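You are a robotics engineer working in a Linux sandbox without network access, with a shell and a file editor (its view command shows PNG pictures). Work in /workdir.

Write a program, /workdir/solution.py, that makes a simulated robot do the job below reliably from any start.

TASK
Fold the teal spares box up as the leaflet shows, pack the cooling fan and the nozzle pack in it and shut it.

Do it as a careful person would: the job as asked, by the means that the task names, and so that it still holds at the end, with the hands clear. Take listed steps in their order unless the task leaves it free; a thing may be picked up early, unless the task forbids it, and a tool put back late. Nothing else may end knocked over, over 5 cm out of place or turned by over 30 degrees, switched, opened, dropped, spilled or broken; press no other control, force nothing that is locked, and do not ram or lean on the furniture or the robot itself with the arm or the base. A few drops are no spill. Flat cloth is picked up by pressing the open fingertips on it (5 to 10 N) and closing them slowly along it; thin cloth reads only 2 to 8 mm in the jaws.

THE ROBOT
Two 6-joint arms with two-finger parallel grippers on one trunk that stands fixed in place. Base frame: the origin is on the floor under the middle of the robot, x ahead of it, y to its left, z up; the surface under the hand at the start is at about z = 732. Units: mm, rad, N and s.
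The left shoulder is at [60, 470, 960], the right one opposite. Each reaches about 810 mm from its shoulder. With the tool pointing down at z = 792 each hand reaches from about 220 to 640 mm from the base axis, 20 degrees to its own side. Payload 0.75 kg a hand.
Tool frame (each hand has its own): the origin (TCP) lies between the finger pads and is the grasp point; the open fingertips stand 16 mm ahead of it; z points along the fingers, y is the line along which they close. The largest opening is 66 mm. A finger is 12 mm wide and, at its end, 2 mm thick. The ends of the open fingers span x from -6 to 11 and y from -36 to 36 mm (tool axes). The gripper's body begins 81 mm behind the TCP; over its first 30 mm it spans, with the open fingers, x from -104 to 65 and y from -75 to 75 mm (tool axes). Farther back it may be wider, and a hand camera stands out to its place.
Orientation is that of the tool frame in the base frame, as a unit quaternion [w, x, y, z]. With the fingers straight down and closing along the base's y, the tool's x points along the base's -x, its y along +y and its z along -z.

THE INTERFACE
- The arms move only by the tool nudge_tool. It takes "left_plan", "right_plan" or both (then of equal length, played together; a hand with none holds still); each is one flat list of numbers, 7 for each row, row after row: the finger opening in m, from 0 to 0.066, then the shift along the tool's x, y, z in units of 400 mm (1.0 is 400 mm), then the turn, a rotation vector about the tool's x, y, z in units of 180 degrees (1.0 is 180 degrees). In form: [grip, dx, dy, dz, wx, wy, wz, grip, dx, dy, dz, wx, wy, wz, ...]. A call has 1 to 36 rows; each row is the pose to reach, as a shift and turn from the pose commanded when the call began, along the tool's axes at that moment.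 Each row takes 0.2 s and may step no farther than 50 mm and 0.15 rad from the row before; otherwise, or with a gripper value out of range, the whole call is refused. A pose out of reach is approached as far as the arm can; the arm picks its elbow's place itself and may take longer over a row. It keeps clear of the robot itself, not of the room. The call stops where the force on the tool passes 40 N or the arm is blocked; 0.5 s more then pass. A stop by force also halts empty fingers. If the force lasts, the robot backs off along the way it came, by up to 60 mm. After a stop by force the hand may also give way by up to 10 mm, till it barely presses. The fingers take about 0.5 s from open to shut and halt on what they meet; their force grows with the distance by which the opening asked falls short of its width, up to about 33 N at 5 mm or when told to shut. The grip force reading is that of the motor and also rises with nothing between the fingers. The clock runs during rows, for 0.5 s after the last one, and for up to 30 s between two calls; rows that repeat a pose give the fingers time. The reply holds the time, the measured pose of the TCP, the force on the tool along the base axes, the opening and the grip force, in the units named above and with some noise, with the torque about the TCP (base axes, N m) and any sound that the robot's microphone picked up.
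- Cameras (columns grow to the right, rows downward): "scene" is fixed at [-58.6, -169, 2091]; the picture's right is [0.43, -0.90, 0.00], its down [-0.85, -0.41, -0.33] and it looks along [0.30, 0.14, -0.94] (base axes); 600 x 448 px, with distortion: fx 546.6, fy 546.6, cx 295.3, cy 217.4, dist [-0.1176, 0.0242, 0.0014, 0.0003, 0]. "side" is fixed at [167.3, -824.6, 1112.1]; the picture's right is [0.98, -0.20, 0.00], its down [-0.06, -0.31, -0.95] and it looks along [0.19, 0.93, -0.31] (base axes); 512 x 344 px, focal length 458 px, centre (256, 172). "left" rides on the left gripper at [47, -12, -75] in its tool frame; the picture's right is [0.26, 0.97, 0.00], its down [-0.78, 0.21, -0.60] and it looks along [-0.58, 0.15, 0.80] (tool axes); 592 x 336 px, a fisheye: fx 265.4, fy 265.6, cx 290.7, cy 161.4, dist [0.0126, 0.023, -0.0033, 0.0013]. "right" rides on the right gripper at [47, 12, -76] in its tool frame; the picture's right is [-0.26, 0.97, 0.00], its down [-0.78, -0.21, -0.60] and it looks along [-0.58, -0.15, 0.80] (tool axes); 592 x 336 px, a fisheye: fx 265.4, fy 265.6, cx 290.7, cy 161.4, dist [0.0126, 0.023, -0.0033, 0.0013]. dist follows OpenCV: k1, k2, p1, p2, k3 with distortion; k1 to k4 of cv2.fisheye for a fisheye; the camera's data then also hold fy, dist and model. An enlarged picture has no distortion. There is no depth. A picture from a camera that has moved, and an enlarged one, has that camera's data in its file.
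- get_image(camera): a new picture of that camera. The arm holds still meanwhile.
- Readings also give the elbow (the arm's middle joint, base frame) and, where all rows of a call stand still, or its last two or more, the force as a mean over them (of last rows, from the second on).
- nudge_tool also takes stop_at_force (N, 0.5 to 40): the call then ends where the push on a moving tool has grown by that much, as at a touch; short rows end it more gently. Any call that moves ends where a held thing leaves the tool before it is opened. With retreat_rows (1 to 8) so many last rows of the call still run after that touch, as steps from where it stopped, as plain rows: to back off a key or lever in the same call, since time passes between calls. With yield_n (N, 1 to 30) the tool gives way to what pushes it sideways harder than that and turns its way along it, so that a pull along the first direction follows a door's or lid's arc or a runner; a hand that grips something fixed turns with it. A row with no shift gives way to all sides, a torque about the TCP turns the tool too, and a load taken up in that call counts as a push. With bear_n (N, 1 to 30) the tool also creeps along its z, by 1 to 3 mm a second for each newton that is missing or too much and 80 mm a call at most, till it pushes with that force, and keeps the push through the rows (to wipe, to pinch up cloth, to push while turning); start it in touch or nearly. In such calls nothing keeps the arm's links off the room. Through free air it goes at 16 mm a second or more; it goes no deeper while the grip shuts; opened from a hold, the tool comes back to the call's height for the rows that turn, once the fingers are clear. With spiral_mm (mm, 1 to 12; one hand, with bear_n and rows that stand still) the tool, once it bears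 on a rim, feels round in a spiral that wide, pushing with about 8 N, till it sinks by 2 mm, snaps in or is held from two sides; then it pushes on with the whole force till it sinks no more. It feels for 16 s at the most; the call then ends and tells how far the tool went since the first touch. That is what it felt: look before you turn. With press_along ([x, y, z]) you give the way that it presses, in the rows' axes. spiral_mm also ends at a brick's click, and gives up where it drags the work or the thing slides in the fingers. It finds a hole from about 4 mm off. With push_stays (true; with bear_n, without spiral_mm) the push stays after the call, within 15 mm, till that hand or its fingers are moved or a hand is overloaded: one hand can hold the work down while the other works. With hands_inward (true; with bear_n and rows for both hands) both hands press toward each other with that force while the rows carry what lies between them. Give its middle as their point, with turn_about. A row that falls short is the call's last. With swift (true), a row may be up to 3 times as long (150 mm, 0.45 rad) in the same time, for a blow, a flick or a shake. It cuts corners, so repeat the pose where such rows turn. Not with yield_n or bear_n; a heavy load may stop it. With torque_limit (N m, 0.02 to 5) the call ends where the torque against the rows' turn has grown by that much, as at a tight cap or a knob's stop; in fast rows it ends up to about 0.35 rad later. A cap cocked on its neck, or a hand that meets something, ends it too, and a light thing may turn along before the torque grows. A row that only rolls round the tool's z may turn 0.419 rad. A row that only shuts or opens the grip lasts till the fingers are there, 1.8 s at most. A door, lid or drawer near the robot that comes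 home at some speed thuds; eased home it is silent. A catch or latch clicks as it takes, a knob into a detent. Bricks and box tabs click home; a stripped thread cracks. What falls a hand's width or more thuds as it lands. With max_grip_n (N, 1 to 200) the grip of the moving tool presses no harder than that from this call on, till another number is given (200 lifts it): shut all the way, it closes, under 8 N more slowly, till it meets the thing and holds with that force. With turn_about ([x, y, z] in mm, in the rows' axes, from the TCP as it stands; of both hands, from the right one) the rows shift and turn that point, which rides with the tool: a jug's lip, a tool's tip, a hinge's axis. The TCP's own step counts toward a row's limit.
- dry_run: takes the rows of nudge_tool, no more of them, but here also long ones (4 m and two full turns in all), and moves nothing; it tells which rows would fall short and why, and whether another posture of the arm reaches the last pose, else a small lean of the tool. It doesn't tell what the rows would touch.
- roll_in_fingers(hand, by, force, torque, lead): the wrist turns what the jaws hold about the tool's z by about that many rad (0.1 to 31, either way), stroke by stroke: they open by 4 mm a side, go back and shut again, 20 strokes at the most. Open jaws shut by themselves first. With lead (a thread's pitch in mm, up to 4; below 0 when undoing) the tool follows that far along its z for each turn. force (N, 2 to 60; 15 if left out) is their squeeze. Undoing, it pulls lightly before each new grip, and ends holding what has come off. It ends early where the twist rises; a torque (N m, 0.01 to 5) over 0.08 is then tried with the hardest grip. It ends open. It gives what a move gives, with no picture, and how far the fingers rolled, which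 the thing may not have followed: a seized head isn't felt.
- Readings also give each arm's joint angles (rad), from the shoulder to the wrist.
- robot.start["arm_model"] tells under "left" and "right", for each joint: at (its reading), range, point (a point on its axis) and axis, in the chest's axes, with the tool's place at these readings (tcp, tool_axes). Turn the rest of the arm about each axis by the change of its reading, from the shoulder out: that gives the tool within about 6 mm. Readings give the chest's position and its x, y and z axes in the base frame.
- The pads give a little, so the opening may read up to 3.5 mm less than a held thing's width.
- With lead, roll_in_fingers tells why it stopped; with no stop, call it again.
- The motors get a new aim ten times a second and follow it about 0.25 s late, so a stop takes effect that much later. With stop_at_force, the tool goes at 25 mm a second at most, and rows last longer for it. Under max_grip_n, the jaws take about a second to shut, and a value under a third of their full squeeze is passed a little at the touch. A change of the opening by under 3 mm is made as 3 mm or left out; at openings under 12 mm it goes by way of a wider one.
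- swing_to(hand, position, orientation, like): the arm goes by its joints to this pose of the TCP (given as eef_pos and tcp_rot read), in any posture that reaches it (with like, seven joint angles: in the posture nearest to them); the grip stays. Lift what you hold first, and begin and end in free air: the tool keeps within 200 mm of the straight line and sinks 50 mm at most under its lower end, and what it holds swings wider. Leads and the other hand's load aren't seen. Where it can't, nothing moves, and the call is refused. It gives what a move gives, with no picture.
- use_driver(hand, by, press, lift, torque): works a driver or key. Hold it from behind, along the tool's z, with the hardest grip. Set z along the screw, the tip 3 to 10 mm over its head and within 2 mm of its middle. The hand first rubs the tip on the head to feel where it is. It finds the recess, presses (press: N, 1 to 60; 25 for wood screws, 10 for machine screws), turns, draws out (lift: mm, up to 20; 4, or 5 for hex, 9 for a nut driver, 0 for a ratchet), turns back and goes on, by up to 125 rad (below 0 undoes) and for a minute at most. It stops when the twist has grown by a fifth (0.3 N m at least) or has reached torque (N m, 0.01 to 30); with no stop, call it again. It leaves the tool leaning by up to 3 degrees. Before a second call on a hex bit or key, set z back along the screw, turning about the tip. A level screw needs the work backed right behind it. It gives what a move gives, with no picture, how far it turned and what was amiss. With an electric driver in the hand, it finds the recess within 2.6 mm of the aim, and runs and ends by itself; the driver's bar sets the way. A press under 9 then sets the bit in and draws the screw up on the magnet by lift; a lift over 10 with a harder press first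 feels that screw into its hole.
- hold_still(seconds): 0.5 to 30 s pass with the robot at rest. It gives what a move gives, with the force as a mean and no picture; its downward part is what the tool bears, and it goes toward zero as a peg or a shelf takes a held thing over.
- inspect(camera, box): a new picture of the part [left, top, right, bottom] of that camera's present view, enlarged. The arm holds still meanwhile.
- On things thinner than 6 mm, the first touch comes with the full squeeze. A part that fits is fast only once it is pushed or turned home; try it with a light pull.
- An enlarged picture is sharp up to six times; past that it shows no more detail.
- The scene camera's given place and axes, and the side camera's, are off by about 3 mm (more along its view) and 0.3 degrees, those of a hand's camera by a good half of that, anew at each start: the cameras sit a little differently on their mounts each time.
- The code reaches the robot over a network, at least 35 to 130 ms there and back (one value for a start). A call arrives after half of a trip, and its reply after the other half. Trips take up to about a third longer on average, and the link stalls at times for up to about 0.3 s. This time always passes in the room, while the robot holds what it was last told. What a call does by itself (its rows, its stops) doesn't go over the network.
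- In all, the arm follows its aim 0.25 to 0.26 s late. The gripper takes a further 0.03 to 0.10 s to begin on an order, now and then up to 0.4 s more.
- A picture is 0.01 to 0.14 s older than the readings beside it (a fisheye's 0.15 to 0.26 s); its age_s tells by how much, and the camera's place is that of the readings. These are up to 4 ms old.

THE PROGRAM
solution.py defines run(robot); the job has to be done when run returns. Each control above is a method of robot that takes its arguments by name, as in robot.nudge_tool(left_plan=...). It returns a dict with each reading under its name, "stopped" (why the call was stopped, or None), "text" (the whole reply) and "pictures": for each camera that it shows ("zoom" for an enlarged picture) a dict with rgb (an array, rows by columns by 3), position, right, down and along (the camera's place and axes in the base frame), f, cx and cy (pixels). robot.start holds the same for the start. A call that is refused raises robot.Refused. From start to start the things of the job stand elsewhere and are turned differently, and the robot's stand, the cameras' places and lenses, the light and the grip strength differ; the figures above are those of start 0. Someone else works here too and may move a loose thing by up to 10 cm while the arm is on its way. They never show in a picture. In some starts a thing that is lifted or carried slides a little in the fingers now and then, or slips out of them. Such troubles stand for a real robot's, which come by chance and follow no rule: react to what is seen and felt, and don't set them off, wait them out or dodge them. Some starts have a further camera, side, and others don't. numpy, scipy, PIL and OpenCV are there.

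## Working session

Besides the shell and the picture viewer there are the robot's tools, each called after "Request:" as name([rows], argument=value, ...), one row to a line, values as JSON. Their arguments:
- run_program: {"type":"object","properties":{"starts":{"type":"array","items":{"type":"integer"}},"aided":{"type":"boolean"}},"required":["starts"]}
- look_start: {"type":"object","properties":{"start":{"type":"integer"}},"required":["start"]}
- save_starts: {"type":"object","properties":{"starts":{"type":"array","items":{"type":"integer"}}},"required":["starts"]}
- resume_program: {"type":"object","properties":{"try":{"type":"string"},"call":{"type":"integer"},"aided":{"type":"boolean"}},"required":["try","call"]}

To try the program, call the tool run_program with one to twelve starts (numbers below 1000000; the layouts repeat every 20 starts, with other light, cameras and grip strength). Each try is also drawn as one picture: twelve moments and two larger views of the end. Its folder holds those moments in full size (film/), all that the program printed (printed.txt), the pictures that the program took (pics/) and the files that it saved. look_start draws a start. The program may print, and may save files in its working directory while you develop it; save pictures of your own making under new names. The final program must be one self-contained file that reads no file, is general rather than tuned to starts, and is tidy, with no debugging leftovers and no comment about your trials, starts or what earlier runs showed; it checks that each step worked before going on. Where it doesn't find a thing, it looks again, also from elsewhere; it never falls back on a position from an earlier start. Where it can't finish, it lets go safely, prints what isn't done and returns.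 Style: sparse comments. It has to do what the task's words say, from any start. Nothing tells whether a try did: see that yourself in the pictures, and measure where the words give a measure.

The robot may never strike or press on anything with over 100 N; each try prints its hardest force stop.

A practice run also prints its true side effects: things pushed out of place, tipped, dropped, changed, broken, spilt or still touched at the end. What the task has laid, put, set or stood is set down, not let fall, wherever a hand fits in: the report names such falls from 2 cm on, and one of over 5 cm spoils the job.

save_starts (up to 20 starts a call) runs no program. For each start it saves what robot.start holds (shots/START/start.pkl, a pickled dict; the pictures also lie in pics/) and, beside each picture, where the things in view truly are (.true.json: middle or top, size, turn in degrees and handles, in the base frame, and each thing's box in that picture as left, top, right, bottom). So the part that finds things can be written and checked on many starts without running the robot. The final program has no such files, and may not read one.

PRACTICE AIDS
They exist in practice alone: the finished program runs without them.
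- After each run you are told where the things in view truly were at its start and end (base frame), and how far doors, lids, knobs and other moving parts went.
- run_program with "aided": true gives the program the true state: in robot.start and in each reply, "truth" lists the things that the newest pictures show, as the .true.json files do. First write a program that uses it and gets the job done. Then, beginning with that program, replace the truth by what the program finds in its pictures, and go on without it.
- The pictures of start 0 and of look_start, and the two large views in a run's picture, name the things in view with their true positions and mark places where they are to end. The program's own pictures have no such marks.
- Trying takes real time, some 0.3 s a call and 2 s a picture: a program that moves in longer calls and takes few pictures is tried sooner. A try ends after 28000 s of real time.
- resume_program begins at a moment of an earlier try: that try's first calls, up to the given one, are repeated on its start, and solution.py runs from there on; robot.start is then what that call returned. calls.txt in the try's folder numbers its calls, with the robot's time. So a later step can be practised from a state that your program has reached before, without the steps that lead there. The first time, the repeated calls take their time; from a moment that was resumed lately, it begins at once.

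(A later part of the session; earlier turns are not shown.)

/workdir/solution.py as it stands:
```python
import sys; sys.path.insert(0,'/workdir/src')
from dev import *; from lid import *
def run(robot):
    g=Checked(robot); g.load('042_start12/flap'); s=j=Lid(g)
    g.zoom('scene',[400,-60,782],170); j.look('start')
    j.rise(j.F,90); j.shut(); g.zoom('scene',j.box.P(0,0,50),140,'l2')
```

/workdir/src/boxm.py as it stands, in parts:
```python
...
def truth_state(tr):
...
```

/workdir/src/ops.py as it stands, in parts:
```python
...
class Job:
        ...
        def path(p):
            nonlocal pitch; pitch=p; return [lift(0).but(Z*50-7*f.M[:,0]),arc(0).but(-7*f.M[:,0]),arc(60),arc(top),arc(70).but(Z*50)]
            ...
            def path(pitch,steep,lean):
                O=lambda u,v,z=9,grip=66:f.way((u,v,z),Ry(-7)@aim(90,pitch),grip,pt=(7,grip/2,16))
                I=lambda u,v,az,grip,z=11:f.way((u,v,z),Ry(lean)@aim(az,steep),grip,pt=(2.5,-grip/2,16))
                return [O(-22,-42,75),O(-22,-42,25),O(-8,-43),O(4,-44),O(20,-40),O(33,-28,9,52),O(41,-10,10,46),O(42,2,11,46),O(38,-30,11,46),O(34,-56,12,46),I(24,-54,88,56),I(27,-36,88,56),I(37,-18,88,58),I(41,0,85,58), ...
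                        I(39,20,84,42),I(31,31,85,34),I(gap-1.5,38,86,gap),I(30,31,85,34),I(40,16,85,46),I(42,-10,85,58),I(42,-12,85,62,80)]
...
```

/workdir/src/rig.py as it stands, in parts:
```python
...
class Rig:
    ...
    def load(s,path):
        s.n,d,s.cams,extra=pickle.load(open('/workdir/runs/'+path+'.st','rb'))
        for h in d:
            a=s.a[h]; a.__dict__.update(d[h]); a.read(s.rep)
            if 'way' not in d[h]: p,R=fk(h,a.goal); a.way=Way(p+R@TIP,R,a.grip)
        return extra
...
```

Request:
resume_program(try="042_start12", call=219, aided=true)

```text
start 12: the program ran to its end; ended at 536 s after 28 calls; force stops 0; side effects: none; picture: runs/043_start12/film.png
truly, at the start (base frame, mm): teal spares box middle [383.0, 12.0, 733.0], turned 166.0 degrees; cooling fan middle [305.0, 317.0, 742.0], turned -106.0 degrees; teal spares box inside top [382.0, 11.0, 735.0], turned 166.0 degrees; nozzle pack middle [529.0, -314.0, 741.0], turned -128.0 degrees; teal spares box right front ear middle [297.0, 135.0, 733.0], turned to -0.0 degrees (shut 90.0, open 0.0); teal spares box front wall middle [407.0, 108.0, 733.0], turned to -0.0 degrees (shut 90.0, open 0.0); teal spares box wall top middle [414.0, 137.0, 733.0], turned to -0.0 degrees (shut 90.0, open 0.0); teal spares box back wall middle [358.0, -83.0, 733.0], turned to -0.0 degrees (shut 90.0, open 0.0); teal spares box inner wall middle [421.0, 165.0, 733.0], turned to -0.0 degrees (shut 90.0, open 0.0); teal spares box lid middle [336.0, -173.0, 733.0], turned to -0.0 degrees (shut 90.0, open 0.0); teal spares box right side middle [273.0, 40.0, 733.0], turned to -0.0 degrees (shut 90.0, open 0.0); teal spares box right back ear middle [249.0,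 -54.0, 733.0], turned to 0.0 degrees (shut 90.0, open 0.0); teal spares box right lid wing middle [236.0, -151.0, 733.0], turned to 0.0 degrees (shut 90.0, open 0.0); teal spares box left back ear middle [468.0, -110.0, 733.0], turned to 0.0 degrees (shut 90.0, open 0.0); teal spares box left lid wing middle [434.0, -201.0, 733.0], turned to 0.0 degrees (shut 90.0, open 0.0); teal spares box lid flap middle [314.0, -259.0, 733.0], turned to 0.0 degrees (shut 90.0, open 0.0)
truly, at the end (base frame, mm): teal spares box middle [418.0, 8.0, 733.0], turned -180.0 degrees; cooling fan middle [305.0, 317.0, 742.0], turned -106.0 degrees; teal spares box inside top [418.0, 6.0, 735.0], turned -180.0 degrees; nozzle pack middle [529.0, -314.0, 741.0], turned -128.0 degrees; teal spares box wall top middle [418.0, 76.0, 787.0], turned to 89.0 degrees (shut 90.0, open 0.0); teal spares box lid middle [418.0, 1.0, 783.0], turned to 94.8 degrees (shut 90.0, open 0.0); teal spares box back wall middle [419.0, -65.0, 760.0], turned to 87.8 degrees (shut 90.0, open 0.0); teal spares box inner wall middle [418.0, 72.0, 760.0], turned to 90.3 degrees (shut 90.0, open 0.0); teal spares box front wall middle [418.0, 80.0, 760.0], turned to 89.5 degrees (shut 90.0, open 0.0); teal spares box lid flap middle [418.0, 68.0, 758.0], turned to 84.9 degrees (shut 90.0, open 0.0); teal spares box left back ear middle [475.0, -60.0, 759.0], turned to 90.0 degrees (shut 90.0, open 0.0); teal spares box right back ear middle [361.0, -61.0, 760.0], turned to 90.0 degrees (shut 90.0, open 0.0); teal spares box right front ear middle [361.0, 76.0, 760.0], turned to 89.6 degrees (shut 90.0, open 0.0); teal spares box left lid wing middle [500.0, 4.0, 763.0], turned to 90.5 degrees (shut 90.0, open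 0.0); teal spares box right lid wing middle [337.0, 2.0, 763.0], turned to 92.7 degrees (shut 90.0, open 0.0); teal spares box left side middle [504.0, 8.0, 760.0], turned to 91.0 degrees (shut 90.0, open 0.0)
truly, parts that move: teal spares box right front ear turns from 90 (shut) to 0 (open) degrees: -0 at the start, -0 to 90.3 on the way, 89.6 at the end; teal spares box front wall turns from 90 (shut) to 0 (open) degrees: -0 at the start, -0 to 90 on the way, 89.5 at the end; teal spares box wall top turns from 90 (shut) to 0 (open) degrees: -0 at the start, -0 to 90.4 on the way, 89 at the end; teal spares box back wall turns from 90 (shut) to 0 (open) degrees: -0 at the start, -0 to 90.7 on the way, 87.8 at the end; teal spares box inner wall turns from 90 (shut) to 0 (open) degrees: -0 at the start, -0 to 90.3 on the way, 90.3 at the end; teal spares box lid turns from 90 (shut) to 0 (open) degrees: -0 at the start, -1.9 to 95 on the way, 94.8 at the end; teal spares box right side turns from 90 (shut) to 0 (open) degrees: -0 at the start, -0 to 89.7 on the way, 89.7 at the end; teal spares box right back ear turns from 90 (shut) to 0 (open) degrees: 0 at the start, 0 to 95.5 on the way, 90 at the end
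start 220 [417.5   6.4 179.6]  {'rside': 89, 'lside': 91, 'rbear': 95, 'lbear': 93, 'rfear': 90, 'front': 90, 'top': 89, 'inner': 90, 'back': 32, 'lwing': 91, 'flap': 56} F [ 4 -8 -3] [-1  1 18] B [ 1  2 -2] [-1  0 -2]
hold 223 [418.2   7.4 179.5] 3 {'rwing': 93} F [ 2 -5 -2] [-1  2 23] B [0 0 1] [-1  0 -2]
lifted 225 [418.6  10.2 179.8] 4 {'back': 60, 'lid': 2} F [ 2 -6 -3] [ 0  0 25] B [ 0  0 -1] [ 1  0 -3]
upright 226 [418.7   9.9 179.7] 4 {'back': 85, 'lid': 4} F [ 2 -6 -3] [ 0  0 24] B [ 0  2 -2] [4 5 3]
fold 227 [418.9  11.  180. ] 5 {'back': 91, 'lid': 10} F [ 2 -7 -3] [ 0 -3 26] B [ 0  3 -3] [4 5 3]
fold 228 [419.3  12.5 180.2] 5 {'lbear': 94, 'lid': 34} F [ 1 -7 -3] [ 0 -3 25] B [-1  2 -1] [3 6 4]
fold 229 [419.6  11.8 179.3] 5 {'lid': 54} F [ 2 -8 -3] [-1 -1 25] B [-2  3  0] [5 7 3]
SAVED half 230
free 231 [420.   13.1 180. ]  {'lid': 47} F [ 1 -3 -2] [ 3 -2  1] B [-1  1 -1] [2 3 2]
tuck 232 [420.   14.3 180. ]  {'lid': 50, 'flap': 71} F [-1 -2 -1] [ 0 -2  3] B [0 1 0] [4 4 2]
tuck 233 [420.2  13.7 179.8]  {'lid': 56, 'flap': 82} F [ 0  0 -2] [ 1 -1  4] B [ 0 -2  2] [4 5 2]
tuck 234 [420.7  12.7 179.6]  {'lid': 60, 'flap': 95} F [0 1 0] [ 0 -3  3] B [-1 -3  3] [6 8 3]
tuck 235 [420.9  13.  179.9]  {'lid': 64, 'flap': 109} F [0 2 3] [-1 -3  2] B [-2 -3  4] [4 9 2]
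tuck 236 [420.9  13.2 179.9]  {'lid': 70, 'flap': 112} F [1 3 3] [-1 -4  4] B [-1 -4  5] [3 9 2]
off 239 [421.   12.5 180.2]  {'rbear': 94, 'back': 87, 'lid': 77, 'flap': 94} F [ 0 -1 -1] [-4  2 -3] B [-2  0  4] [4 3 3]
down 240 [418.3   7.6 180.4]  {'rbear': 90, 'lbear': 90, 'back': 88, 'lid': 95, 'flap': 85} F [ 0 -1 -1] [-3  3 -4] B [ 1  4 -2] [3 5 6]
pressed 242 [418.3   7.5 180.4]  {} F [ 2 -4 -8] [-3  5 13] B [ 1  4 -2] [1 3 6]
rest 245 [418.3   7.7 180.4]  {} F [-1  0 -1] [ 0  1 -3] B [-1  0 -1] [ 0  1 -2]
later 246 [418.3   7.7 180.4]  {} F [-2  1  4] [-1  1 -3] B [-3 -1  4] [-1 -3 -2]
```

View /workdir/runs/043_start12/film.png

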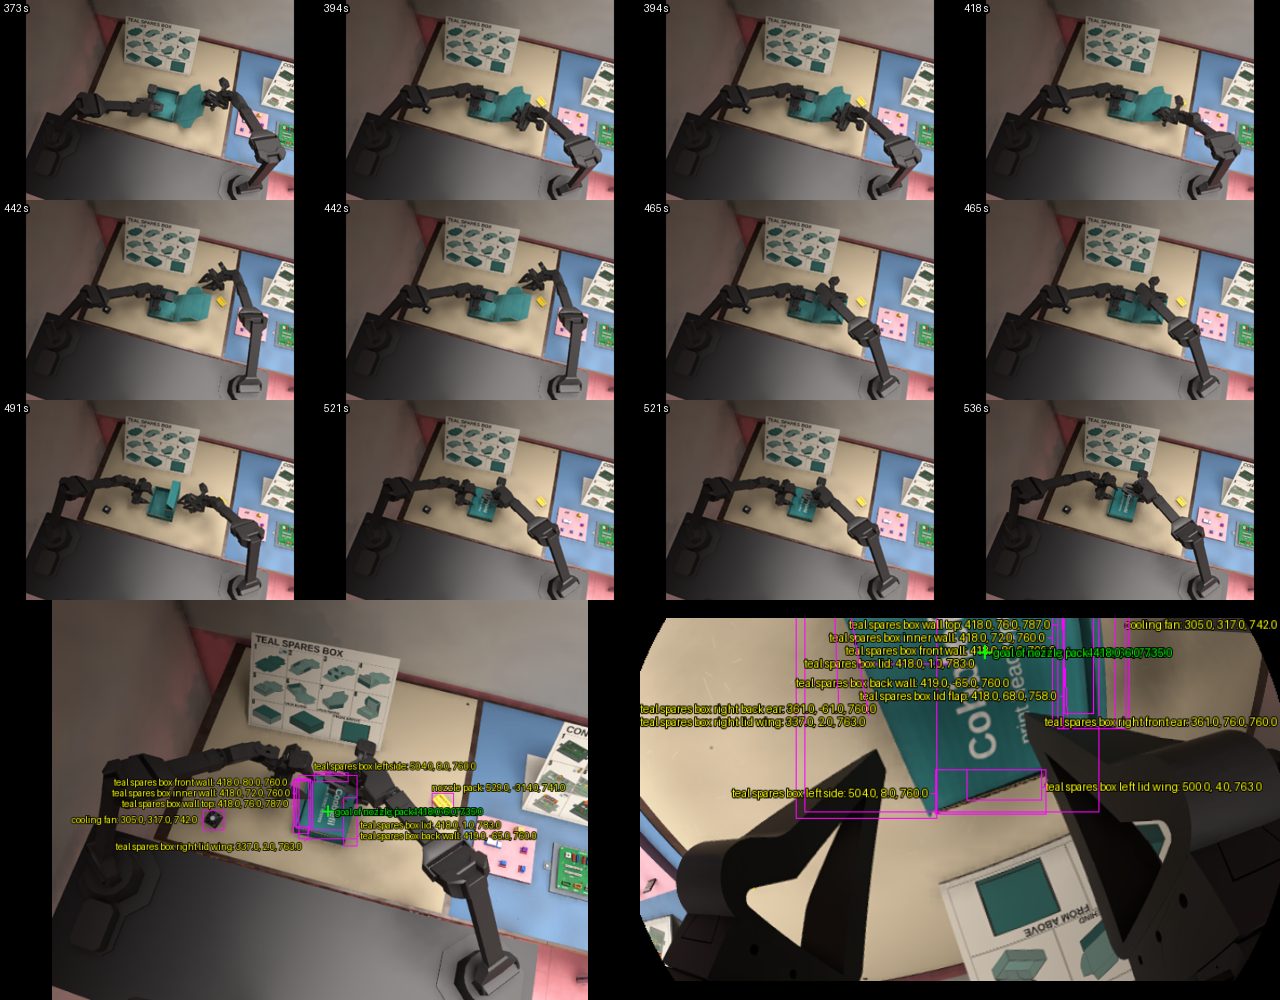

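```bash
cd /workdir && ls runs/043_start12 runs/043_start12/pics | head -50; cat runs/043_start12/printed.txt | tail -20; cat mont.py
```

```text
runs/043_start12:
c1.pkl
c1.png
c2.pkl
c2.png
calls.txt
film
film.png
half.st
l2.pkl
l2.png
pics
printed.txt
solution.py

runs/043_start12/pics:
276_zoom.json
276_zoom.png
287_left.json
287_left.png
294_left.json
294_left.png
305_zoom.json
305_zoom.png
start 220 [417.5   6.4 179.6]  {'rside': 89, 'lside': 91, 'rbear': 95, 'lbear': 93, 'rfear': 90, 'front': 90, 'top': 89, 'inner': 90, 'back': 32, 'lwing': 91, 'flap': 56} F [ 4 -8 -3] [-1  1 18] B [ 1  2 -2] [-1  0 -2]
hold 223 [418.2   7.4 179.5] 3 {'rwing': 93} F [ 2 -5 -2] [-1  2 23] B [0 0 1] [-1  0 -2]
lifted 225 [418.6  10.2 179.8] 4 {'back': 60, 'lid': 2} F [ 2 -6 -3] [ 0  0 25] B [ 0  0 -1] [ 1  0 -3]
upright 226 [418.7   9.9 179.7] 4 {'back': 85, 'lid': 4} F [ 2 -6 -3] [ 0  0 24] B [ 0  2 -2] [4 5 3]
fold 227 [418.9  11.  180. ] 5 {'back': 91, 'lid': 10} F [ 2 -7 -3] [ 0 -3 26] B [ 0  3 -3] [4 5 3]
fold 228 [419.3  12.5 180.2] 5 {'lbear': 94, 'lid': 34} F [ 1 -7 -3] [ 0 -3 25] B [-1  2 -1] [3 6 4]
fold 229 [419.6  11.8 179.3] 5 {'lid': 54} F [ 2 -8 -3] [-1 -1 25] B [-2  3  0] [5 7 3]
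SAVED half 230
free 231 [420.   13.1 180. ]  {'lid': 47} F [ 1 -3 -2] [ 3 -2  1] B [-1  1 -1] [2 3 2]
tuck 232 [420.   14.3 180. ]  {'lid': 50, 'flap': 71} F [-1 -2 -1] [ 0 -2  3] B [0 1 0] [4 4 2]
tuck 233 [420.2  13.7 179.8]  {'lid': 56, 'flap': 82} F [ 0  0 -2] [ 1 -1  4] B [ 0 -2  2] [4 5 2]
tuck 234 [420.7  12.7 179.6]  {'lid': 60, 'flap': 95} F [0 1 0] [ 0 -3  3] B [-1 -3  3] [6 8 3]
tuck 235 [420.9  13.  179.9]  {'lid': 64, 'flap': 109} F [0 2 3] [-1 -3  2] B [-2 -3  4] [4 9 2]
tuck 236 [420.9  13.2 179.9]  {'lid': 70, 'flap': 112} F [1 3 3] [-1 -4  4] B [-1 -4  5] [3 9 2]
off 239 [421.   12.5 180.2]  {'rbear': 94, 'back': 87, 'lid': 77, 'flap': 94} F [ 0 -1 -1] [-4  2 -3] B [-2  0  4] [4 3 3]
down 240 [418.3   7.6 180.4]  {'rbear': 90, 'lbear': 90, 'back': 88, 'lid': 95, 'flap': 85} F [ 0 -1 -1] [-3  3 -4] B [ 1  4 -2] [3 5 6]
pressed 242 [418.3   7.5 180.4]  {} F [ 2 -4 -8] [-3  5 13] B [ 1  4 -2] [1 3 6]
rest 245 [418.3   7.7 180.4]  {} F [-1  0 -1] [ 0  1 -3] B [-1  0 -1] [ 0  1 -2]
later 246 [418.3   7.7 180.4]  {} F [-2  1  4] [-1  1 -3] B [-3 -1  4] [-1 -3 -2]
import sys
from PIL import Image, ImageDraw
def mont(files,cols,out,scale=1.0):
    ims=[Image.open(f).convert('RGB') for f in files]
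    w=max(i.size[0] for i in ims); h=max(i.size[1] for i in ims)
    M=Image.new('RGB',(w*cols,h*((len(ims)+cols-1)//cols)))
    for j,i in enumerate(ims):
        d=ImageDraw.Draw(i); d.text((3,3),files[j].split('/')[-1][:-4],fill=(255,255,0),stroke_width=1,stroke_fill=(0,0,0))
        M.paste(i,(w*(j%cols),h*(j//cols)))
    if scale!=1: M=M.resize((int(M.size[0]*scale),int(M.size[1]*scale)),Image.LANCZOS)
    M.save(out)
if __name__=='__main__':
    mont(sys.argv[4:],int(sys.argv[2]),sys.argv[1],float(sys.argv[3]))
```

```bash
cd /workdir && sed -n '/def calibrate/,$p' src/ctl.py; grep -n "def \|class " src/ctl.py; cat src/dev.py src/dry.py src/geo.py; ls runs | tail -50 | tr '\n' ' '
```

```text
def calibrate(rig,a,pose):
    sg=SIDE[a.h]; c=np.array([pose[0],pose[1],TABLE]); D=[]
    for d,az,pi,ro in [((-30,-60,130),50,75,0),((-20,-90,100),50,80,70),((20,40,110),55,55,40),((10,-30,80),85,55,-20),((-40,-60,100),55,80,-70),((40,-60,100),25,55,-40)]:
        rig.go(a,(c+np.array(d)*[1,sg,1],aim(az*sg,pi,ro*sg)),speed=180,turn=40,hold=3)
        p=rig.pic(a.h); x,n,e=fit_cam(p,pose); print(a.h,'track',rig.err(a),n,round(e,2))
        D.append((a.rq,a.rR,rv(x[3:])@(a.rp-p['position'])+p['position']+x[:3]-a.rp,x[3:]))
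    def res(x):
        o=[]
        for q,R,d,r in D:
            p0,R0=fk(a.h,q); p1,R1=fk(a.h,q+np.radians(x[:6]))
            o+=list(p1-p0+R@x[6:9]-d)+list(3*np.degrees(Rot.from_matrix(R1@R0.T).as_rotvec()+R@np.radians(x[9:])-r))
        return np.r_[o,x[:6]/4,x[6:9]/3,x[9:]/0.4]
    r=least_squares(res,np.zeros(12),loss='soft_l1'); print(a.h,r.x,'rms',np.sqrt((r.fun[:-12]**2).mean()))
    a.goal=a.goal+np.radians(r.x[:6])-a.off; a.off=np.radians(r.x[:6]); a.mount=r.x[6:]; a.update()
class Box:
    def __init__(s,pose): s.c=np.array([pose[0],pose[1],TABLE]); s.yaw=pose[2]; s.M=Rz(pose[2])
    def P(s,u,v,z): return s.c+s.M@[u,v,z]
def at(P,R,pt): return np.asarray(P)-R@(np.asarray(pt,float)-TIP)
def tell(g,tag=''):
    pose,ang=truth_state(g.truth); T={t['name']:t for t in g.truth}
    print(tag,'n',g.n,'pose',pose,'tilt',T.get('teal spares box',{}).get('tilt'),{k:round(v) for k,v in ang.items() if abs(v)>0.6},'L',g.err(g.L),g.L.force,'R',g.err(g.R),g.R.force)
5:def sag(h,q):
11:def give(h,q,F,pt):
15:class Unreachable(Exception): pass
16:class Arm:
17:    def __init__(s,h,rep):
19:    def read(s,rep):
24:    def update(s):
26:    def aimed(s):
28:class Rig:
29:    def __init__(s,robot):
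31:    def take(s,rep):
35:    def swing(s,a,tip,R):
38:    def sample(s,a,way,speed,turn):
45:    def move(s,plans,speed=100.,turn=30.,hold=1,**kw):
84:    def go(s,a,*way,**kw): return s.move({a:way},**kw)
85:    def pic(s,cam,name=None):
89:    def zoom(s,cam,P,half,name=None):
93:    def keep(s,p,name):
95:    def save(s,name,**extra):
97:    def load(s,path):
101:    def err(s,a):
103:def calibrate(rig,a,pose):
109:    def res(x):
117:class Box:
118:    def __init__(s,pose): s.c=np.array([pose[0],pose[1],TABLE]); s.yaw=pose[2]; s.M=Rz(pose[2])
119:    def P(s,u,v,z): return s.c+s.M@[u,v,z]
120:def at(P,R,pt): return np.asarray(P)-R@(np.asarray(pt,float)-TIP)
121:def tell(g,tag=''):
from rig import *
from geo import hand_parts, draw
from scipy.spatial import ConvexHull
_c={}
def _solid(V,step=12):
    H=ConvexHull(V); pts=[V]
    for t in H.simplices:
        for a,b in ((0,1),(1,2),(0,2)):
            n=int(np.linalg.norm(V[t[a]]-V[t[b]])/step)+1; pts.append(V[t[a]]+(V[t[b]]-V[t[a]])*np.linspace(0,1,n+1)[:,None])
    return np.unique(np.round(np.vstack(pts),1),axis=0),np.unique(np.round(H.equations,4),axis=0)
def hand(h,g):
    k=(h,round(g/2))
    if k not in _c: _c[k]={n:_solid(V) for n,V in hand_parts(h,g).items()}
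    return _c[k]
def body(h,q,g):
    p,R,e,w,F=fk(h,q,True); o={}
    for n,(P,E) in hand(h,g).items(): N=E[:,:3]@R.T; o[n]=(P@R.T+p,np.c_[N,E[:,3]-N@p])
    if 'arm' not in _c: _c['arm']=_solid(np.array([(x,y,z) for x in (-300,20) for y in (-30,30) for z in (-28,28)],float),25)
    P,E=_c['arm']; N=E[:,:3]@F.T; o['arm']=(P@F.T+w,np.c_[N,E[:,3]-N@w])
    return o
def gap(A,B):
    best=(1e9,'')
    for n,(P,E) in A.items():
        for m,(Q,G) in B.items():
            if np.max(np.r_[P.min(0)-Q.max(0),Q.min(0)-P.max(0)])>min(best[0],60): continue
            d=min((P@G[:,:3].T+G[:,3]).max(1).min(),(Q@E[:,:3].T+E[:,3]).max(1).min())
            if d<best[0]: best=(d,n+'-'+m)
    return best
def boxbody(fr,ang):
    F=frames(ang); o={}
    for n,(_,_,_,pl) in PANELS.items():
        if n not in _c: _c[n]=_solid(np.array([(u,v,z) for u,v in pl for z in (-1.5,1.5)],float),6)
        P,E=_c[n]; R=fr.M@F[n][0]; t=fr.P(*F[n][1]); N=E[:,:3]@R.T; o[n]=(P@R.T+t,np.c_[N,E[:,3]-N@t])
    return o
def check(g,tr,tag='',box=None):
    n=len(next(iter(tr.values()))); w={}
    def up(k,v,what=''):
        if v<w.get(k,(1e9,))[0]: w[k]=(v,what)
    for k in sorted({*range(0,n,2),n-1}):
        bd={}
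        for a in g.a.values():
            q,gr=(tr[a][k][0],tr[a][k][2].grip) if a in tr else (a.goal,a.way.grip); bd[a.h]=b=body(a.h,q,max(gr,0))
            if a not in tr: continue
            up('reach',UP+FORE-np.linalg.norm(fk(a.h,q,True)[3]-shoulder(a.h)),a.h); mm=np.minimum(q-LIM[:,0],LIM[:,1]-q); up('lim',np.degrees(mm.min()),f'j{mm.argmin()}'); up('q5',np.degrees(abs(q[4])))
            for nm,(P,E) in b.items():
                up('plate',np.maximum(P[:,0]-178,P[:,2]-833).min(),nm)
                up('leaf',((595-P[:,0])*0.82+(P[:,2]-732)*0.57).min(),nm)
                if nm[0]!='f': up('table',P[:,2].min()-732,nm)
            if box is not None: up('box',*gap({n:v for n,v in b.items() if n[0]!='f'},box))
        up('hands',*gap(bd['left'],bd['right']))
    lim=dict(reach=15,lim=5,q5=15,plate=20,leaf=15,table=15,hands=15,box=6)
    bad={k:f'{v[0]:.0f} {v[1]}' for k,v in w.items() if v[0]<lim[k]}
    if bad: print('TIGHT',tag,bad)
    return w
class Checked(Rig):
    tag=''; boxstate=None
    def trace(s,*a):
        import traceback
        tr=super().trace(*a); f=[x for x in traceback.extract_stack() if any(k in x.filename for k in ('ops','front','lid','pack','job')) or 'solution' in x.filename or 'tmp' in x.filename][-1]
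        check(s,tr,f'{f.name}:{f.lineno}',boxbody(*s.boxstate()) if s.boxstate else None); return tr
class Dry(Checked):
    def __init__(s):
        st=pickle.load(open('/workdir/shots/12/start.pkl','rb'))
        class R: start=st
        super().__init__(R); s.time=0; s.shots=[]
    def place(s,a,q):
        a.rq=q; a.rp,a.rR=fk(a.h,q); a.update(); a.goal=q
    def swing(s,a,w): s.place(a,ik(a.h,w.tcp(),w.R)); a.way=w
    def move(s,plans,speed=100.,turn=30.,hold=1,**kw):
        tr=s.trace(plans,speed,turn,hold)
        for a,L in tr.items(): s.place(a,L[-1][0]); a.way=L[-1][2]; a.width=a.way.grip
        s.time+=len(L)*0.2+0.6; return True
    def wait(s,t): s.time+=t
    def pic(s,*a,**k): pass
    def zoom(s,*a,**k): pass
    def save(s,*a,**k): pass
def sketch(g,fr,ang,size=420,scale=1.0):
    out=[]
    for right,up in (((0,-1,0),(1,0,0)),((0,-1,0),(0,0,1)),((1,0,0),(0,0,1))):
        r=fr.M@Rz(180)@np.array(right,float); u=fr.M@Rz(180)@np.array(up,float); al=np.cross(u,r); c0=fr.P(0,30,90)
        c=dict(position=c0-al*1e5,right=r,down=-u,along=al,f=1e5*scale,cx=size/2,cy=size/2); im=np.full((size,size,3),255,np.uint8); F=frames(ang)
        for n,(_,_,_,pl) in PANELS.items():
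            V=np.array([(a,b,z) for a,b in pl for z in (-1.5,1.5)]); draw(im,c,(V@F[n][0].T+F[n][1])@fr.M.T+fr.c,(0,150,130))
        for a in g.a.values():
            p,R=fk(a.h,a.goal)
            for V in hand_parts(a.h,max(a.way.grip,0)).values(): draw(im,c,V@R.T+p,(220,0,0) if a.h=='left' else (0,0,220))
        out.append(im)
    return np.hstack(out)
from dev import *; from ops import *
def dry(base):
    class DJ(base):
        snap=(); ims=[]; draw={}; cur='x'
        def look(s,tag=''):
            s.box=s.frame(*s.pose)
            if tag=='rest': s.ang[s.cur]=7
            if tag in s.snap: s.ims.append(sketch(s.g,s.box,s.draw))
    return DJ
from boxm import *
from scipy.spatial import ConvexHull
import itertools
def _bx(x,y,z): return np.array(list(itertools.product(x,y,z)),float)
def hand_parts(h,g):
    s=SIDE[h]; P={}
    for k in (-1,1):
        f=np.r_[_bx((-3,8),(g/2,g/2+2.5),(16,)),_bx((-24,26),(g/2+3,g/2+26),(-45,))]; P['f%d'%k]=f*[1,k,1]
        P['r%d'%k]=_bx((-24,26),(g/2+3,g/2+26),(-45,-81))*[1,k,1]
    P['bar']=_bx((-25,25),(-75,75),(-81,-104))
    P['cam']=np.r_[_bx((44,65),(s*3,s*25),(-74,-97))]
    P['stalk']=_bx((20,55),(s*5,s*23),(-85,-105))
    P['blk']=np.r_[_bx((-104,),(-24,24),(-98,-122)),_bx((-60,),(-24,24),(-85,-140)),_bx((-25,),(-24,24),(-104,-140))]
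    P['mot']=_bx((-30,30),(-32,32),(-104,-225))
    return P
def draw(im,c,V,col,sc=1):
    H=ConvexHull(V); u=proj(c,V)*sc
    for i,sim in enumerate(H.simplices):
        for j,nb in enumerate(H.neighbors[i]):
            if nb>i and H.equations[i,:3]@H.equations[nb,:3]<0.999:
                a,b=np.delete(sim,j); cv2.line(im,tuple(np.round(u[a]*16).astype(int)),tuple(np.round(u[b]*16).astype(int)),col,1,cv2.LINE_AA,4)
002_start8 003_start1 004_start6 005_start12 006_start12 007_start12 008_start12 009_start12 010_start12 011_start12 012_start12 013_start12 014_start12 015_start12 016_start12 017_start12 018_start12 019_start12 020_start12 021_start12 022_start12 023_start12 024_start12 025_start12 026_start12 027_start12 028_start12 029_start12 030_start12 031_start12 032_start12 033_start12 034_start12 035_start12 036_start12 037_start12 038_start12 039_start12 040_start12 041_start12 042_start12 043_start12 
```

```bash
cd /workdir && cat runs/006_start12/solution.py; echo -----; cat runs/006_start12/printed.txt | head -30; echo ----; cat runs/037_start12/solution.py; echo ---; cat runs/036_start12/solution.py; echo ---; cat runs/031_start12/solution.py; echo; head -12 runs/006_start12/calls.txt | cut -c1-200
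```

```text
import sys; sys.path.insert(0,'/workdir/src')
from ctl import *
def run(robot):
    g=Rig(robot); g.cams=robot.start['pictures']
    pose,_=truth_state(robot.start['truth']); print(pose)
    for a in (g.L,g.R): g.swing(a,[330,-330*SIDE[a.h],920],aim(30*SIDE[a.h],85))
    for a in (g.L,g.R):
        calibrate(g,a,pose); g.go(a,([330,-250*SIDE[a.h],900],aim(40*SIDE[a.h],75)),speed=180)
        print(g.err(a))
    g.save('cal',pose=pose)
-----
[382.6  12.5 165.8]
left track [ 0.2  2.  -0. ] 236 0.12
left track [ 0.   1.5 -1.9] 170 0.12
left track [-1.2  0.  -0. ] 166 0.11
left track [-0.6 -0.3 -1.3] 237 0.08
left track [ 0.4  0.  -0.5] 244 0.1
left track [-0.3  1.2 -0.6] 103 0.08
left [-0.1  1.  -1.3 -1.5  2.2 -2.8  3.1 -1.1 -2.3  0.   0.3  0. ] rms 1.1187924961193612
[ 0.5 -0.3  0.9]
right track [ 0.4 -1.4 -0.8] 215 0.09
right track [-1.  -0.6 -0.3] 192 0.09
right track [-2.2 -1.3 -2.4] 125 0.07
right track [-1.4 -0.7 -0.6] 185 0.07
right track [-0.3 -0.6 -2.1] 202 0.1
right track [ 0.1 -0.1 -2.2] 105 0.06
right [-0.9 -0.6  1.   2.7 -1.  -0.9  0.8  0.9 -1.8 -0.1 -0.2 -0. ] rms 0.4066046664517872
[ 1.2 -0.6  2.4]
SAVED cal 28
----
import sys; sys.path.insert(0,'/workdir/src')
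from dev import *; from front import *
def run(robot):
    g=Checked(robot); g.load('036_start12/st'); s=j=Front(g); g.n=158
    for a in g.a.values(): a.settle(a.way.grip); a.bias=sag(a.h,a.q)*0
    hold,work=s.B,s.F
    g.zoom('scene',[400,30,732],110); j.look('start')
    f=s.box.sub((8,0,0),Rz(90)).sub((-71.6,0,1.5))
    def L(t):
        s.look(); a,b,c=[s.ang[k] for k in ('front','top','inner')]; A=np.radians([a,a+b,a+b+c]); n=np.array([53,6.7,54.4])
        print(t,g.n,work.width,g.rep['left_gripper_force'],np.round([a,b,c],1),'tab v,z',np.round([-71.6-n@np.cos(A),1.5+n@np.sin(A)],2).tolist(),f.local(work.tip),f.M.T@work.force,g.rep['clock'])
    g.go(work,work.way.but(Z*70,grip=24)); g.go(hold,hold.way.but(grip=30),hold.way.but(Z*70,grip=30)); L('up')
    g.swing(hold,s.box.way((0,130,130),aim(-90,55),30)); g.swing(work,s.box.way((0,-66,90),aim(90,88),50)); L('sw')
    w=s.box.way((0,-65,57),aim(90,90),50)
    g.go(work,w.but(Z*10),w,speed=40,hold=3); L('at')
    for n in (10,18,26):
        g.go(work,w.but(f=-Z*n),hold=3); L('press')
    g.wait(5)
    g.go(work,w,w.but(Z*40)); L('off'); g.save('locked'); g.pic(hold.h,'m2'); g.zoom('scene',s.box.c,130,'m3')
---
import sys; sys.path.insert(0,'/workdir/src')
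from dev import *; from front import *
def run(robot):
    g=Checked(robot); g.load('031_start12/c'); s=j=Front(g)
    g.zoom('scene',[400,30,732],110); j.look('start'); hold,work=s.B,s.F
    f=s.box.sub((8,0,0),Rz(90)).sub((-71.6,0,1.5))
    both=lambda z,ramp,grip,x=-1.5,push=(0,0,0):f.way((x,0,z),Ry(ramp)@aim(90,62-ramp/3),grip,push,pt=(5,grip/2,16))
    def L(t):
        s.look(); a,b,c=[s.ang[k] for k in ('front','top','inner')]; A=np.radians([a,a+b,a+b+c]); n=np.array([53,6.7,54.4])
        print(t,g.n,work.width,g.rep['left_gripper_force'],np.round([a,b,c],1),'tab v,z',np.round([-71.6-n@np.cos(A),1.5+n@np.sin(A)],2).tolist(),f.local(work.tip),f.M.T@work.force,g.rep['clock'])
    w=both(8,0,12)
    g.go(work,w.but(grip=24),speed=15,hold=2); L('ready')
    def opn(x,**kw):
        work.way=work.way.but(grip=x); g.go(work,work.way,hold=4,**kw); L('to%.1f'%x)
    opn(5); opn(17); g.save('st')
    for n,push in ((7,10),(10,16),(14,24)):
        g.go(work,both(24,0,10).but(grip=17),speed=30); opn(0,max_grip_n=n)
        g.go(work,both(22,0,10).but(grip=0,f=-Z*push),both(14,0,10).but(grip=0,f=-Z*push),speed=15); L('slide')
        g.go(work,both(6,0,10).but(grip=0,f=-Z*push),speed=15); L('slide')
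        opn(17,max_grip_n=200)
    g.pic(hold.h,'m2')
---
import sys; sys.path.insert(0,'/workdir/src')
from dev import *; from front import *
def run(robot):
    g=Checked(robot); g.load('025_start12/raised'); s=j=Front(g)
    g.zoom('scene',[400,30,732],110); j.look('start'); hold,work=s.B,s.F
    f=s.box.sub((8,0,0),Rz(90)).sub((-71.6,0,1.5))
    lead=lambda x,z,ramp,grip=44,push=(0,0,0):f.way((x,0,z),Ry(ramp)@aim(90,62-ramp/3),grip,push,(5,-grip/2-1,16))
    both=lambda z,ramp,grip,x=-1.5:f.way((x,0,z),Ry(ramp)@aim(90,62-ramp/3),grip,pt=(5,grip/2,16))
    def L(t): s.look(); print(t,g.n,work.width,g.rep['left_gripper_force'],[round(s.ang[k],1) for k in ('front','top','inner')],f.local(work.tip),f.M.T@work.force)
    g.go(work,lead(-60,110,-25),lead(-50,76,-25),speed=150,turn=45)
    g.go(work,lead(-20,76,-25),lead(5,76,-25),lead(22,72,-22),lead(30,62,-20),speed=50)
    g.go(work,both(38,-16,42),both(24,-10,42),speed=40); L('down')
    g.go(work,both(14,-4,35),speed=20); L('a')
    g.go(work,both(6,0,30),speed=20); L('b'); g.save('b')
    g.go(work,both(5,0,24),speed=15,hold=3); L('c'); g.save('c')
    for w in (20,16,12,0):
        g.go(work,both(5,0,max(w,10)).but(grip=w),speed=15,hold=5); L('pinch')
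    g.pic(hold.h,'m2')
    g.go(work,both(5,0,10).but(grip=26),hold=4); L('open')

1 1.7 s swing_to
2 3.5 s swing_to
3 6.3 s nudge_tool
4 6.3 s get_image
5 9.6 s nudge_tool
6 9.7 s get_image
7 12.3 s nudge_tool
8 12.4 s get_image
9 15.9 s nudge_tool
10 16.0 s get_image
11 18.2 s nudge_tool
12 18.3 s get_image
```

```bash
cd /workdir && cat > /tmp/lay.py <<'E'
import sys,json,glob; sys.path.insert(0,'/workdir/src')
from boxm import *
for k in range(20):
    st=pickle.load(open(f'shots/{k}/start.pkl','rb'))
    tr={}
    for f in glob.glob(f'shots/{k}/pics/*.true.json'):
        d=json.load(open(f)); d=d if isinstance(d,list) else d.get('things',d)
        for t in d: tr[t['name']]=t
    pose,_=truth_state(list(tr.values()))
    o=[(n,np.round(t['centre'][:2]).astype(int).tolist(),round(t.get('turn',t.get('yaw',0)) or 0)) for n,t in tr.items() if 'spares box' not in n]
    print(k,pose,o,np.round(st['left_eef_pos']),np.round(st['right_eef_pos']),np.round(st['pictures']['scene']['position']),'side' in st['pictures'])
print({k:v for k,v in tr['cooling fan'].items()}); print(tr['nozzle pack']); print(tr.get('teal spares box inside'))
E
python3 /tmp/lay.py; python3 mont.py v/a.png 5 0.52 $(for k in $(seq 0 19); do ls shots/$k/pics/*scene.png; done)
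```

```text
0 [379.6 132.1 -20.7] [('cooling fan', [591, 404], -98), ('nozzle pack', [360, -297], -132)] [459. 382. 968.] [ 288.  -29. 1040.] [ -59. -169. 2091.] True
1 [420.3 201.7 160.1] [('cooling fan', [477, 435], 96), ('nozzle pack', [483, -178], -175)] [ 403.  376. 1037.] [ 290.   14. 1035.] [ 414.   82. 1773.] True
2 [ 428.7  132.5 -169. ] [('cooling fan', [371, 354], -167), ('nozzle pack', [579, -296], 151)] [361. 291. 970.] [ 344.  -86. 1022.] [ 220.  109. 1777.] True
3 [ 358.4   29.7 -150.3] [('cooling fan', [471, 310], -88), ('nozzle pack', [317, -356], -140)] [392. 145. 959.] [ 324. -142. 1018.] [  44.  152. 2094.] True
4 [427.2 192.5 152.9] [('cooling fan', [377, 451], 96), ('nozzle pack', [418, -183], 45)] [ 363.  388. 1022.] [ 290.    6. 1047.] [ 457.  173. 1780.] True
5 [450.3  41.7  -5.7] [('cooling fan', [367, 396], -39), ('nozzle pack', [548, -338], -62)] [384. 166. 974.] [ 340. -100. 1006.] [ 233.   91. 1858.] True
6 [406.7 111.5 146.1] [('cooling fan', [409, 360], 99), ('nozzle pack', [479, -149], -84)] [ 414.  375. 1049.] [ 348.  -64. 1011.] [ 124.  120. 1715.] True
7 [ 397.8   85.7 -168.4] [('cooling fan', [388, 346], 99), ('nozzle pack', [585, -212], -108)] [437. 287. 987.] [351. -50. 970.] [ 186.  214. 1742.] True
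8 [469.   97.6 166.5] [('cooling fan', [530, 335], -164), ('nozzle pack', [487, -253], -101)] [ 316.  160. 1042.] [ 285.  -54. 1067.] [ 196.   -6. 1705.] True
9 [471.9 101.3 141.1] [('cooling fan', [464, 339], 86), ('nozzle pack', [543, -303], -29)] [362. 210. 975.] [ 342.  -93. 1005.] [ 400.   62. 1758.] True
10 [ 396.1  102.2 -171.8] [('cooling fan', [367, 375], -71), ('nozzle pack', [433, -303], 179)] [ 351.  229. 1063.] [ 344.  -80. 1008.] [ 246.  -42. 1781.] True
11 [ 477.5  160.  -175.4] [('cooling fan', [462, 442], 92), ('nozzle pack', [366, -181], 151)] [ 376.  350. 1049.] [354.   0. 974.] [ 406.    5. 1764.] True
12 [382.6  12.5 165.8] [('cooling fan', [305, 317], -106), ('nozzle pack', [529, -314], -128)] [ 335.  115. 1001.] [ 337. -109. 1008.] [ -72.  -93. 2067.] True
13 [449.   37.2 163.8] [('cooling fan', [482, 395], 17), ('nozzle pack', [574, -229], -13)] [373. 188. 988.] [ 332. -123. 1015.] [ 554.  -28. 1789.] True
14 [ 457.3   19.8 -175.6] [('cooling fan', [682, 379], 87), ('nozzle pack', [530, -344], -165)] [393. 144. 980.] [ 393. -143.  968.] [ 233. -201. 1781.] True
15 [451.6  66.2  -5.2] [('cooling fan', [293, 403], -152), ('nozzle pack', [324, -278], -180)] [ 373.  296. 1065.] [ 335. -114.  987.] [ 201.   77. 1822.] True
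16 [454.6  51.2 -16.3] [('cooling fan', [373, 399], 90), ('nozzle pack', [404, -305], -56)] [459. 283. 960.] [ 334. -118. 1053.] [ 278.  -46. 1803.] True
17 [466.  128.7 167. ] [('cooling fan', [653, 336], -109), ('nozzle pack', [478, -232], -21)] [ 432.  258. 1005.] [343. -88. 993.] [ 113. -195. 2054.] True
18 [465.3 -21.7  15.7] [('cooling fan', [538, 307], 100), ('nozzle pack', [477, -308], -29)] [427. 214. 980.] [ 367. -200. 1017.] [ 569.  -48. 1794.] True
19 [471.  143.9 168.5] [('cooling fan', [389, 441], 62), ('nozzle pack', [630, -159], -145), ('stepper driver', [440, -405], -90), ('relay', [547, -490], 0), ('processor module', [495, -425], -90), ('memory card', [547, -420], -90)] [ 336.  250. 1060.] [ 383. -633.  971.] [ 290. -391. 1869.] True
{'name': 'cooling fan', 'centre': [389.0, 441.0, 742.0], 'size': [40.0, 40.0, 20.0], 'yaw': 62.0, 'tilt': 0, 'foot_top_z': [732.0, 752.0], 'box': [383, 55, 420, 93]}
{'name': 'nozzle pack', 'centre': [630.0, -159.0, 741.0], 'size': [56.0, 38.0, 18.0], 'yaw': -145.0, 'tilt': 0, 'foot_top_z': [732.0, 750.0]}
{'name': 'teal spares box inside', 'top': [471.0, 142.0, 735.0], 'size': [146.0, 106.0], 'yaw': 169.0}
```

View /workdir/v/a.png

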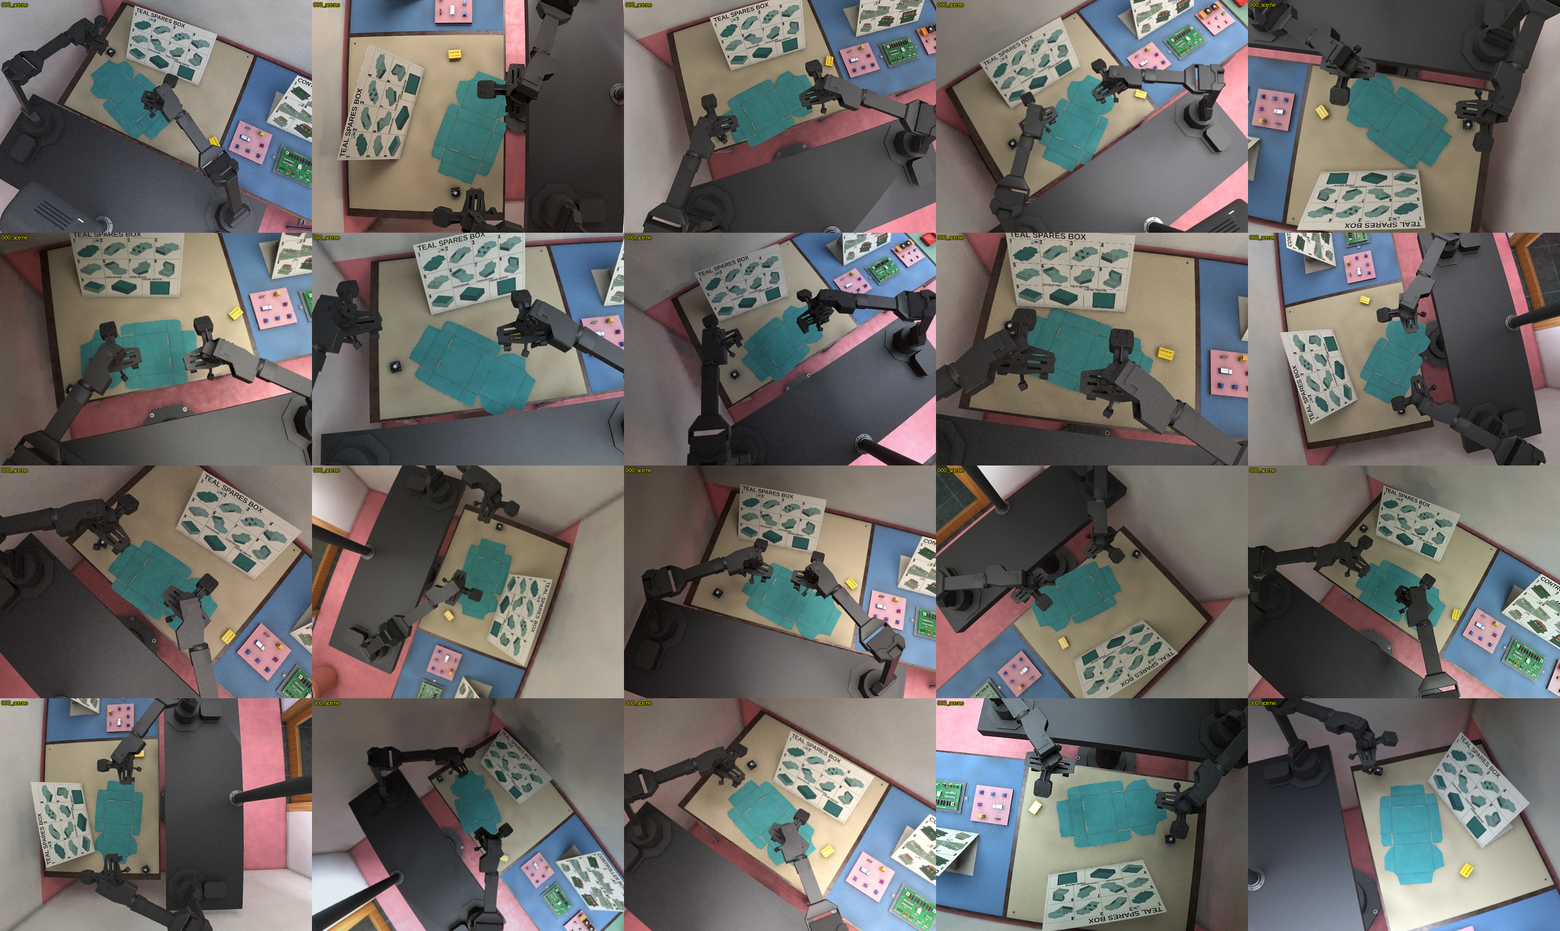

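```bash
cd /workdir && ls runs/0{16,21,25,37,40,42,43}_start12/*.png | grep -v film | tr '\n' ' '; python3 mont.py v/a.png 3 0.85 runs/043_start12/pics/276_zoom.png runs/043_start12/l2.png runs/043_start12/c1.png runs/037_start12/m3.png runs/025_start12/l2.png runs/025_start12/l3.png
```

```text
runs/016_start12/z1.png runs/016_start12/z2.png runs/021_start12/z1.png runs/021_start12/z2.png runs/025_start12/l1.png runs/025_start12/l2.png runs/025_start12/l3.png runs/025_start12/m0.png runs/025_start12/m1.png runs/025_start12/m2.png runs/025_start12/m3.png runs/025_start12/m4.png runs/037_start12/m2.png runs/037_start12/m3.png runs/040_start12/l1.png runs/040_start12/l2.png runs/040_start12/w1.png runs/042_start12/l2.png runs/043_start12/c1.png runs/043_start12/c2.png runs/043_start12/l2.png 
```

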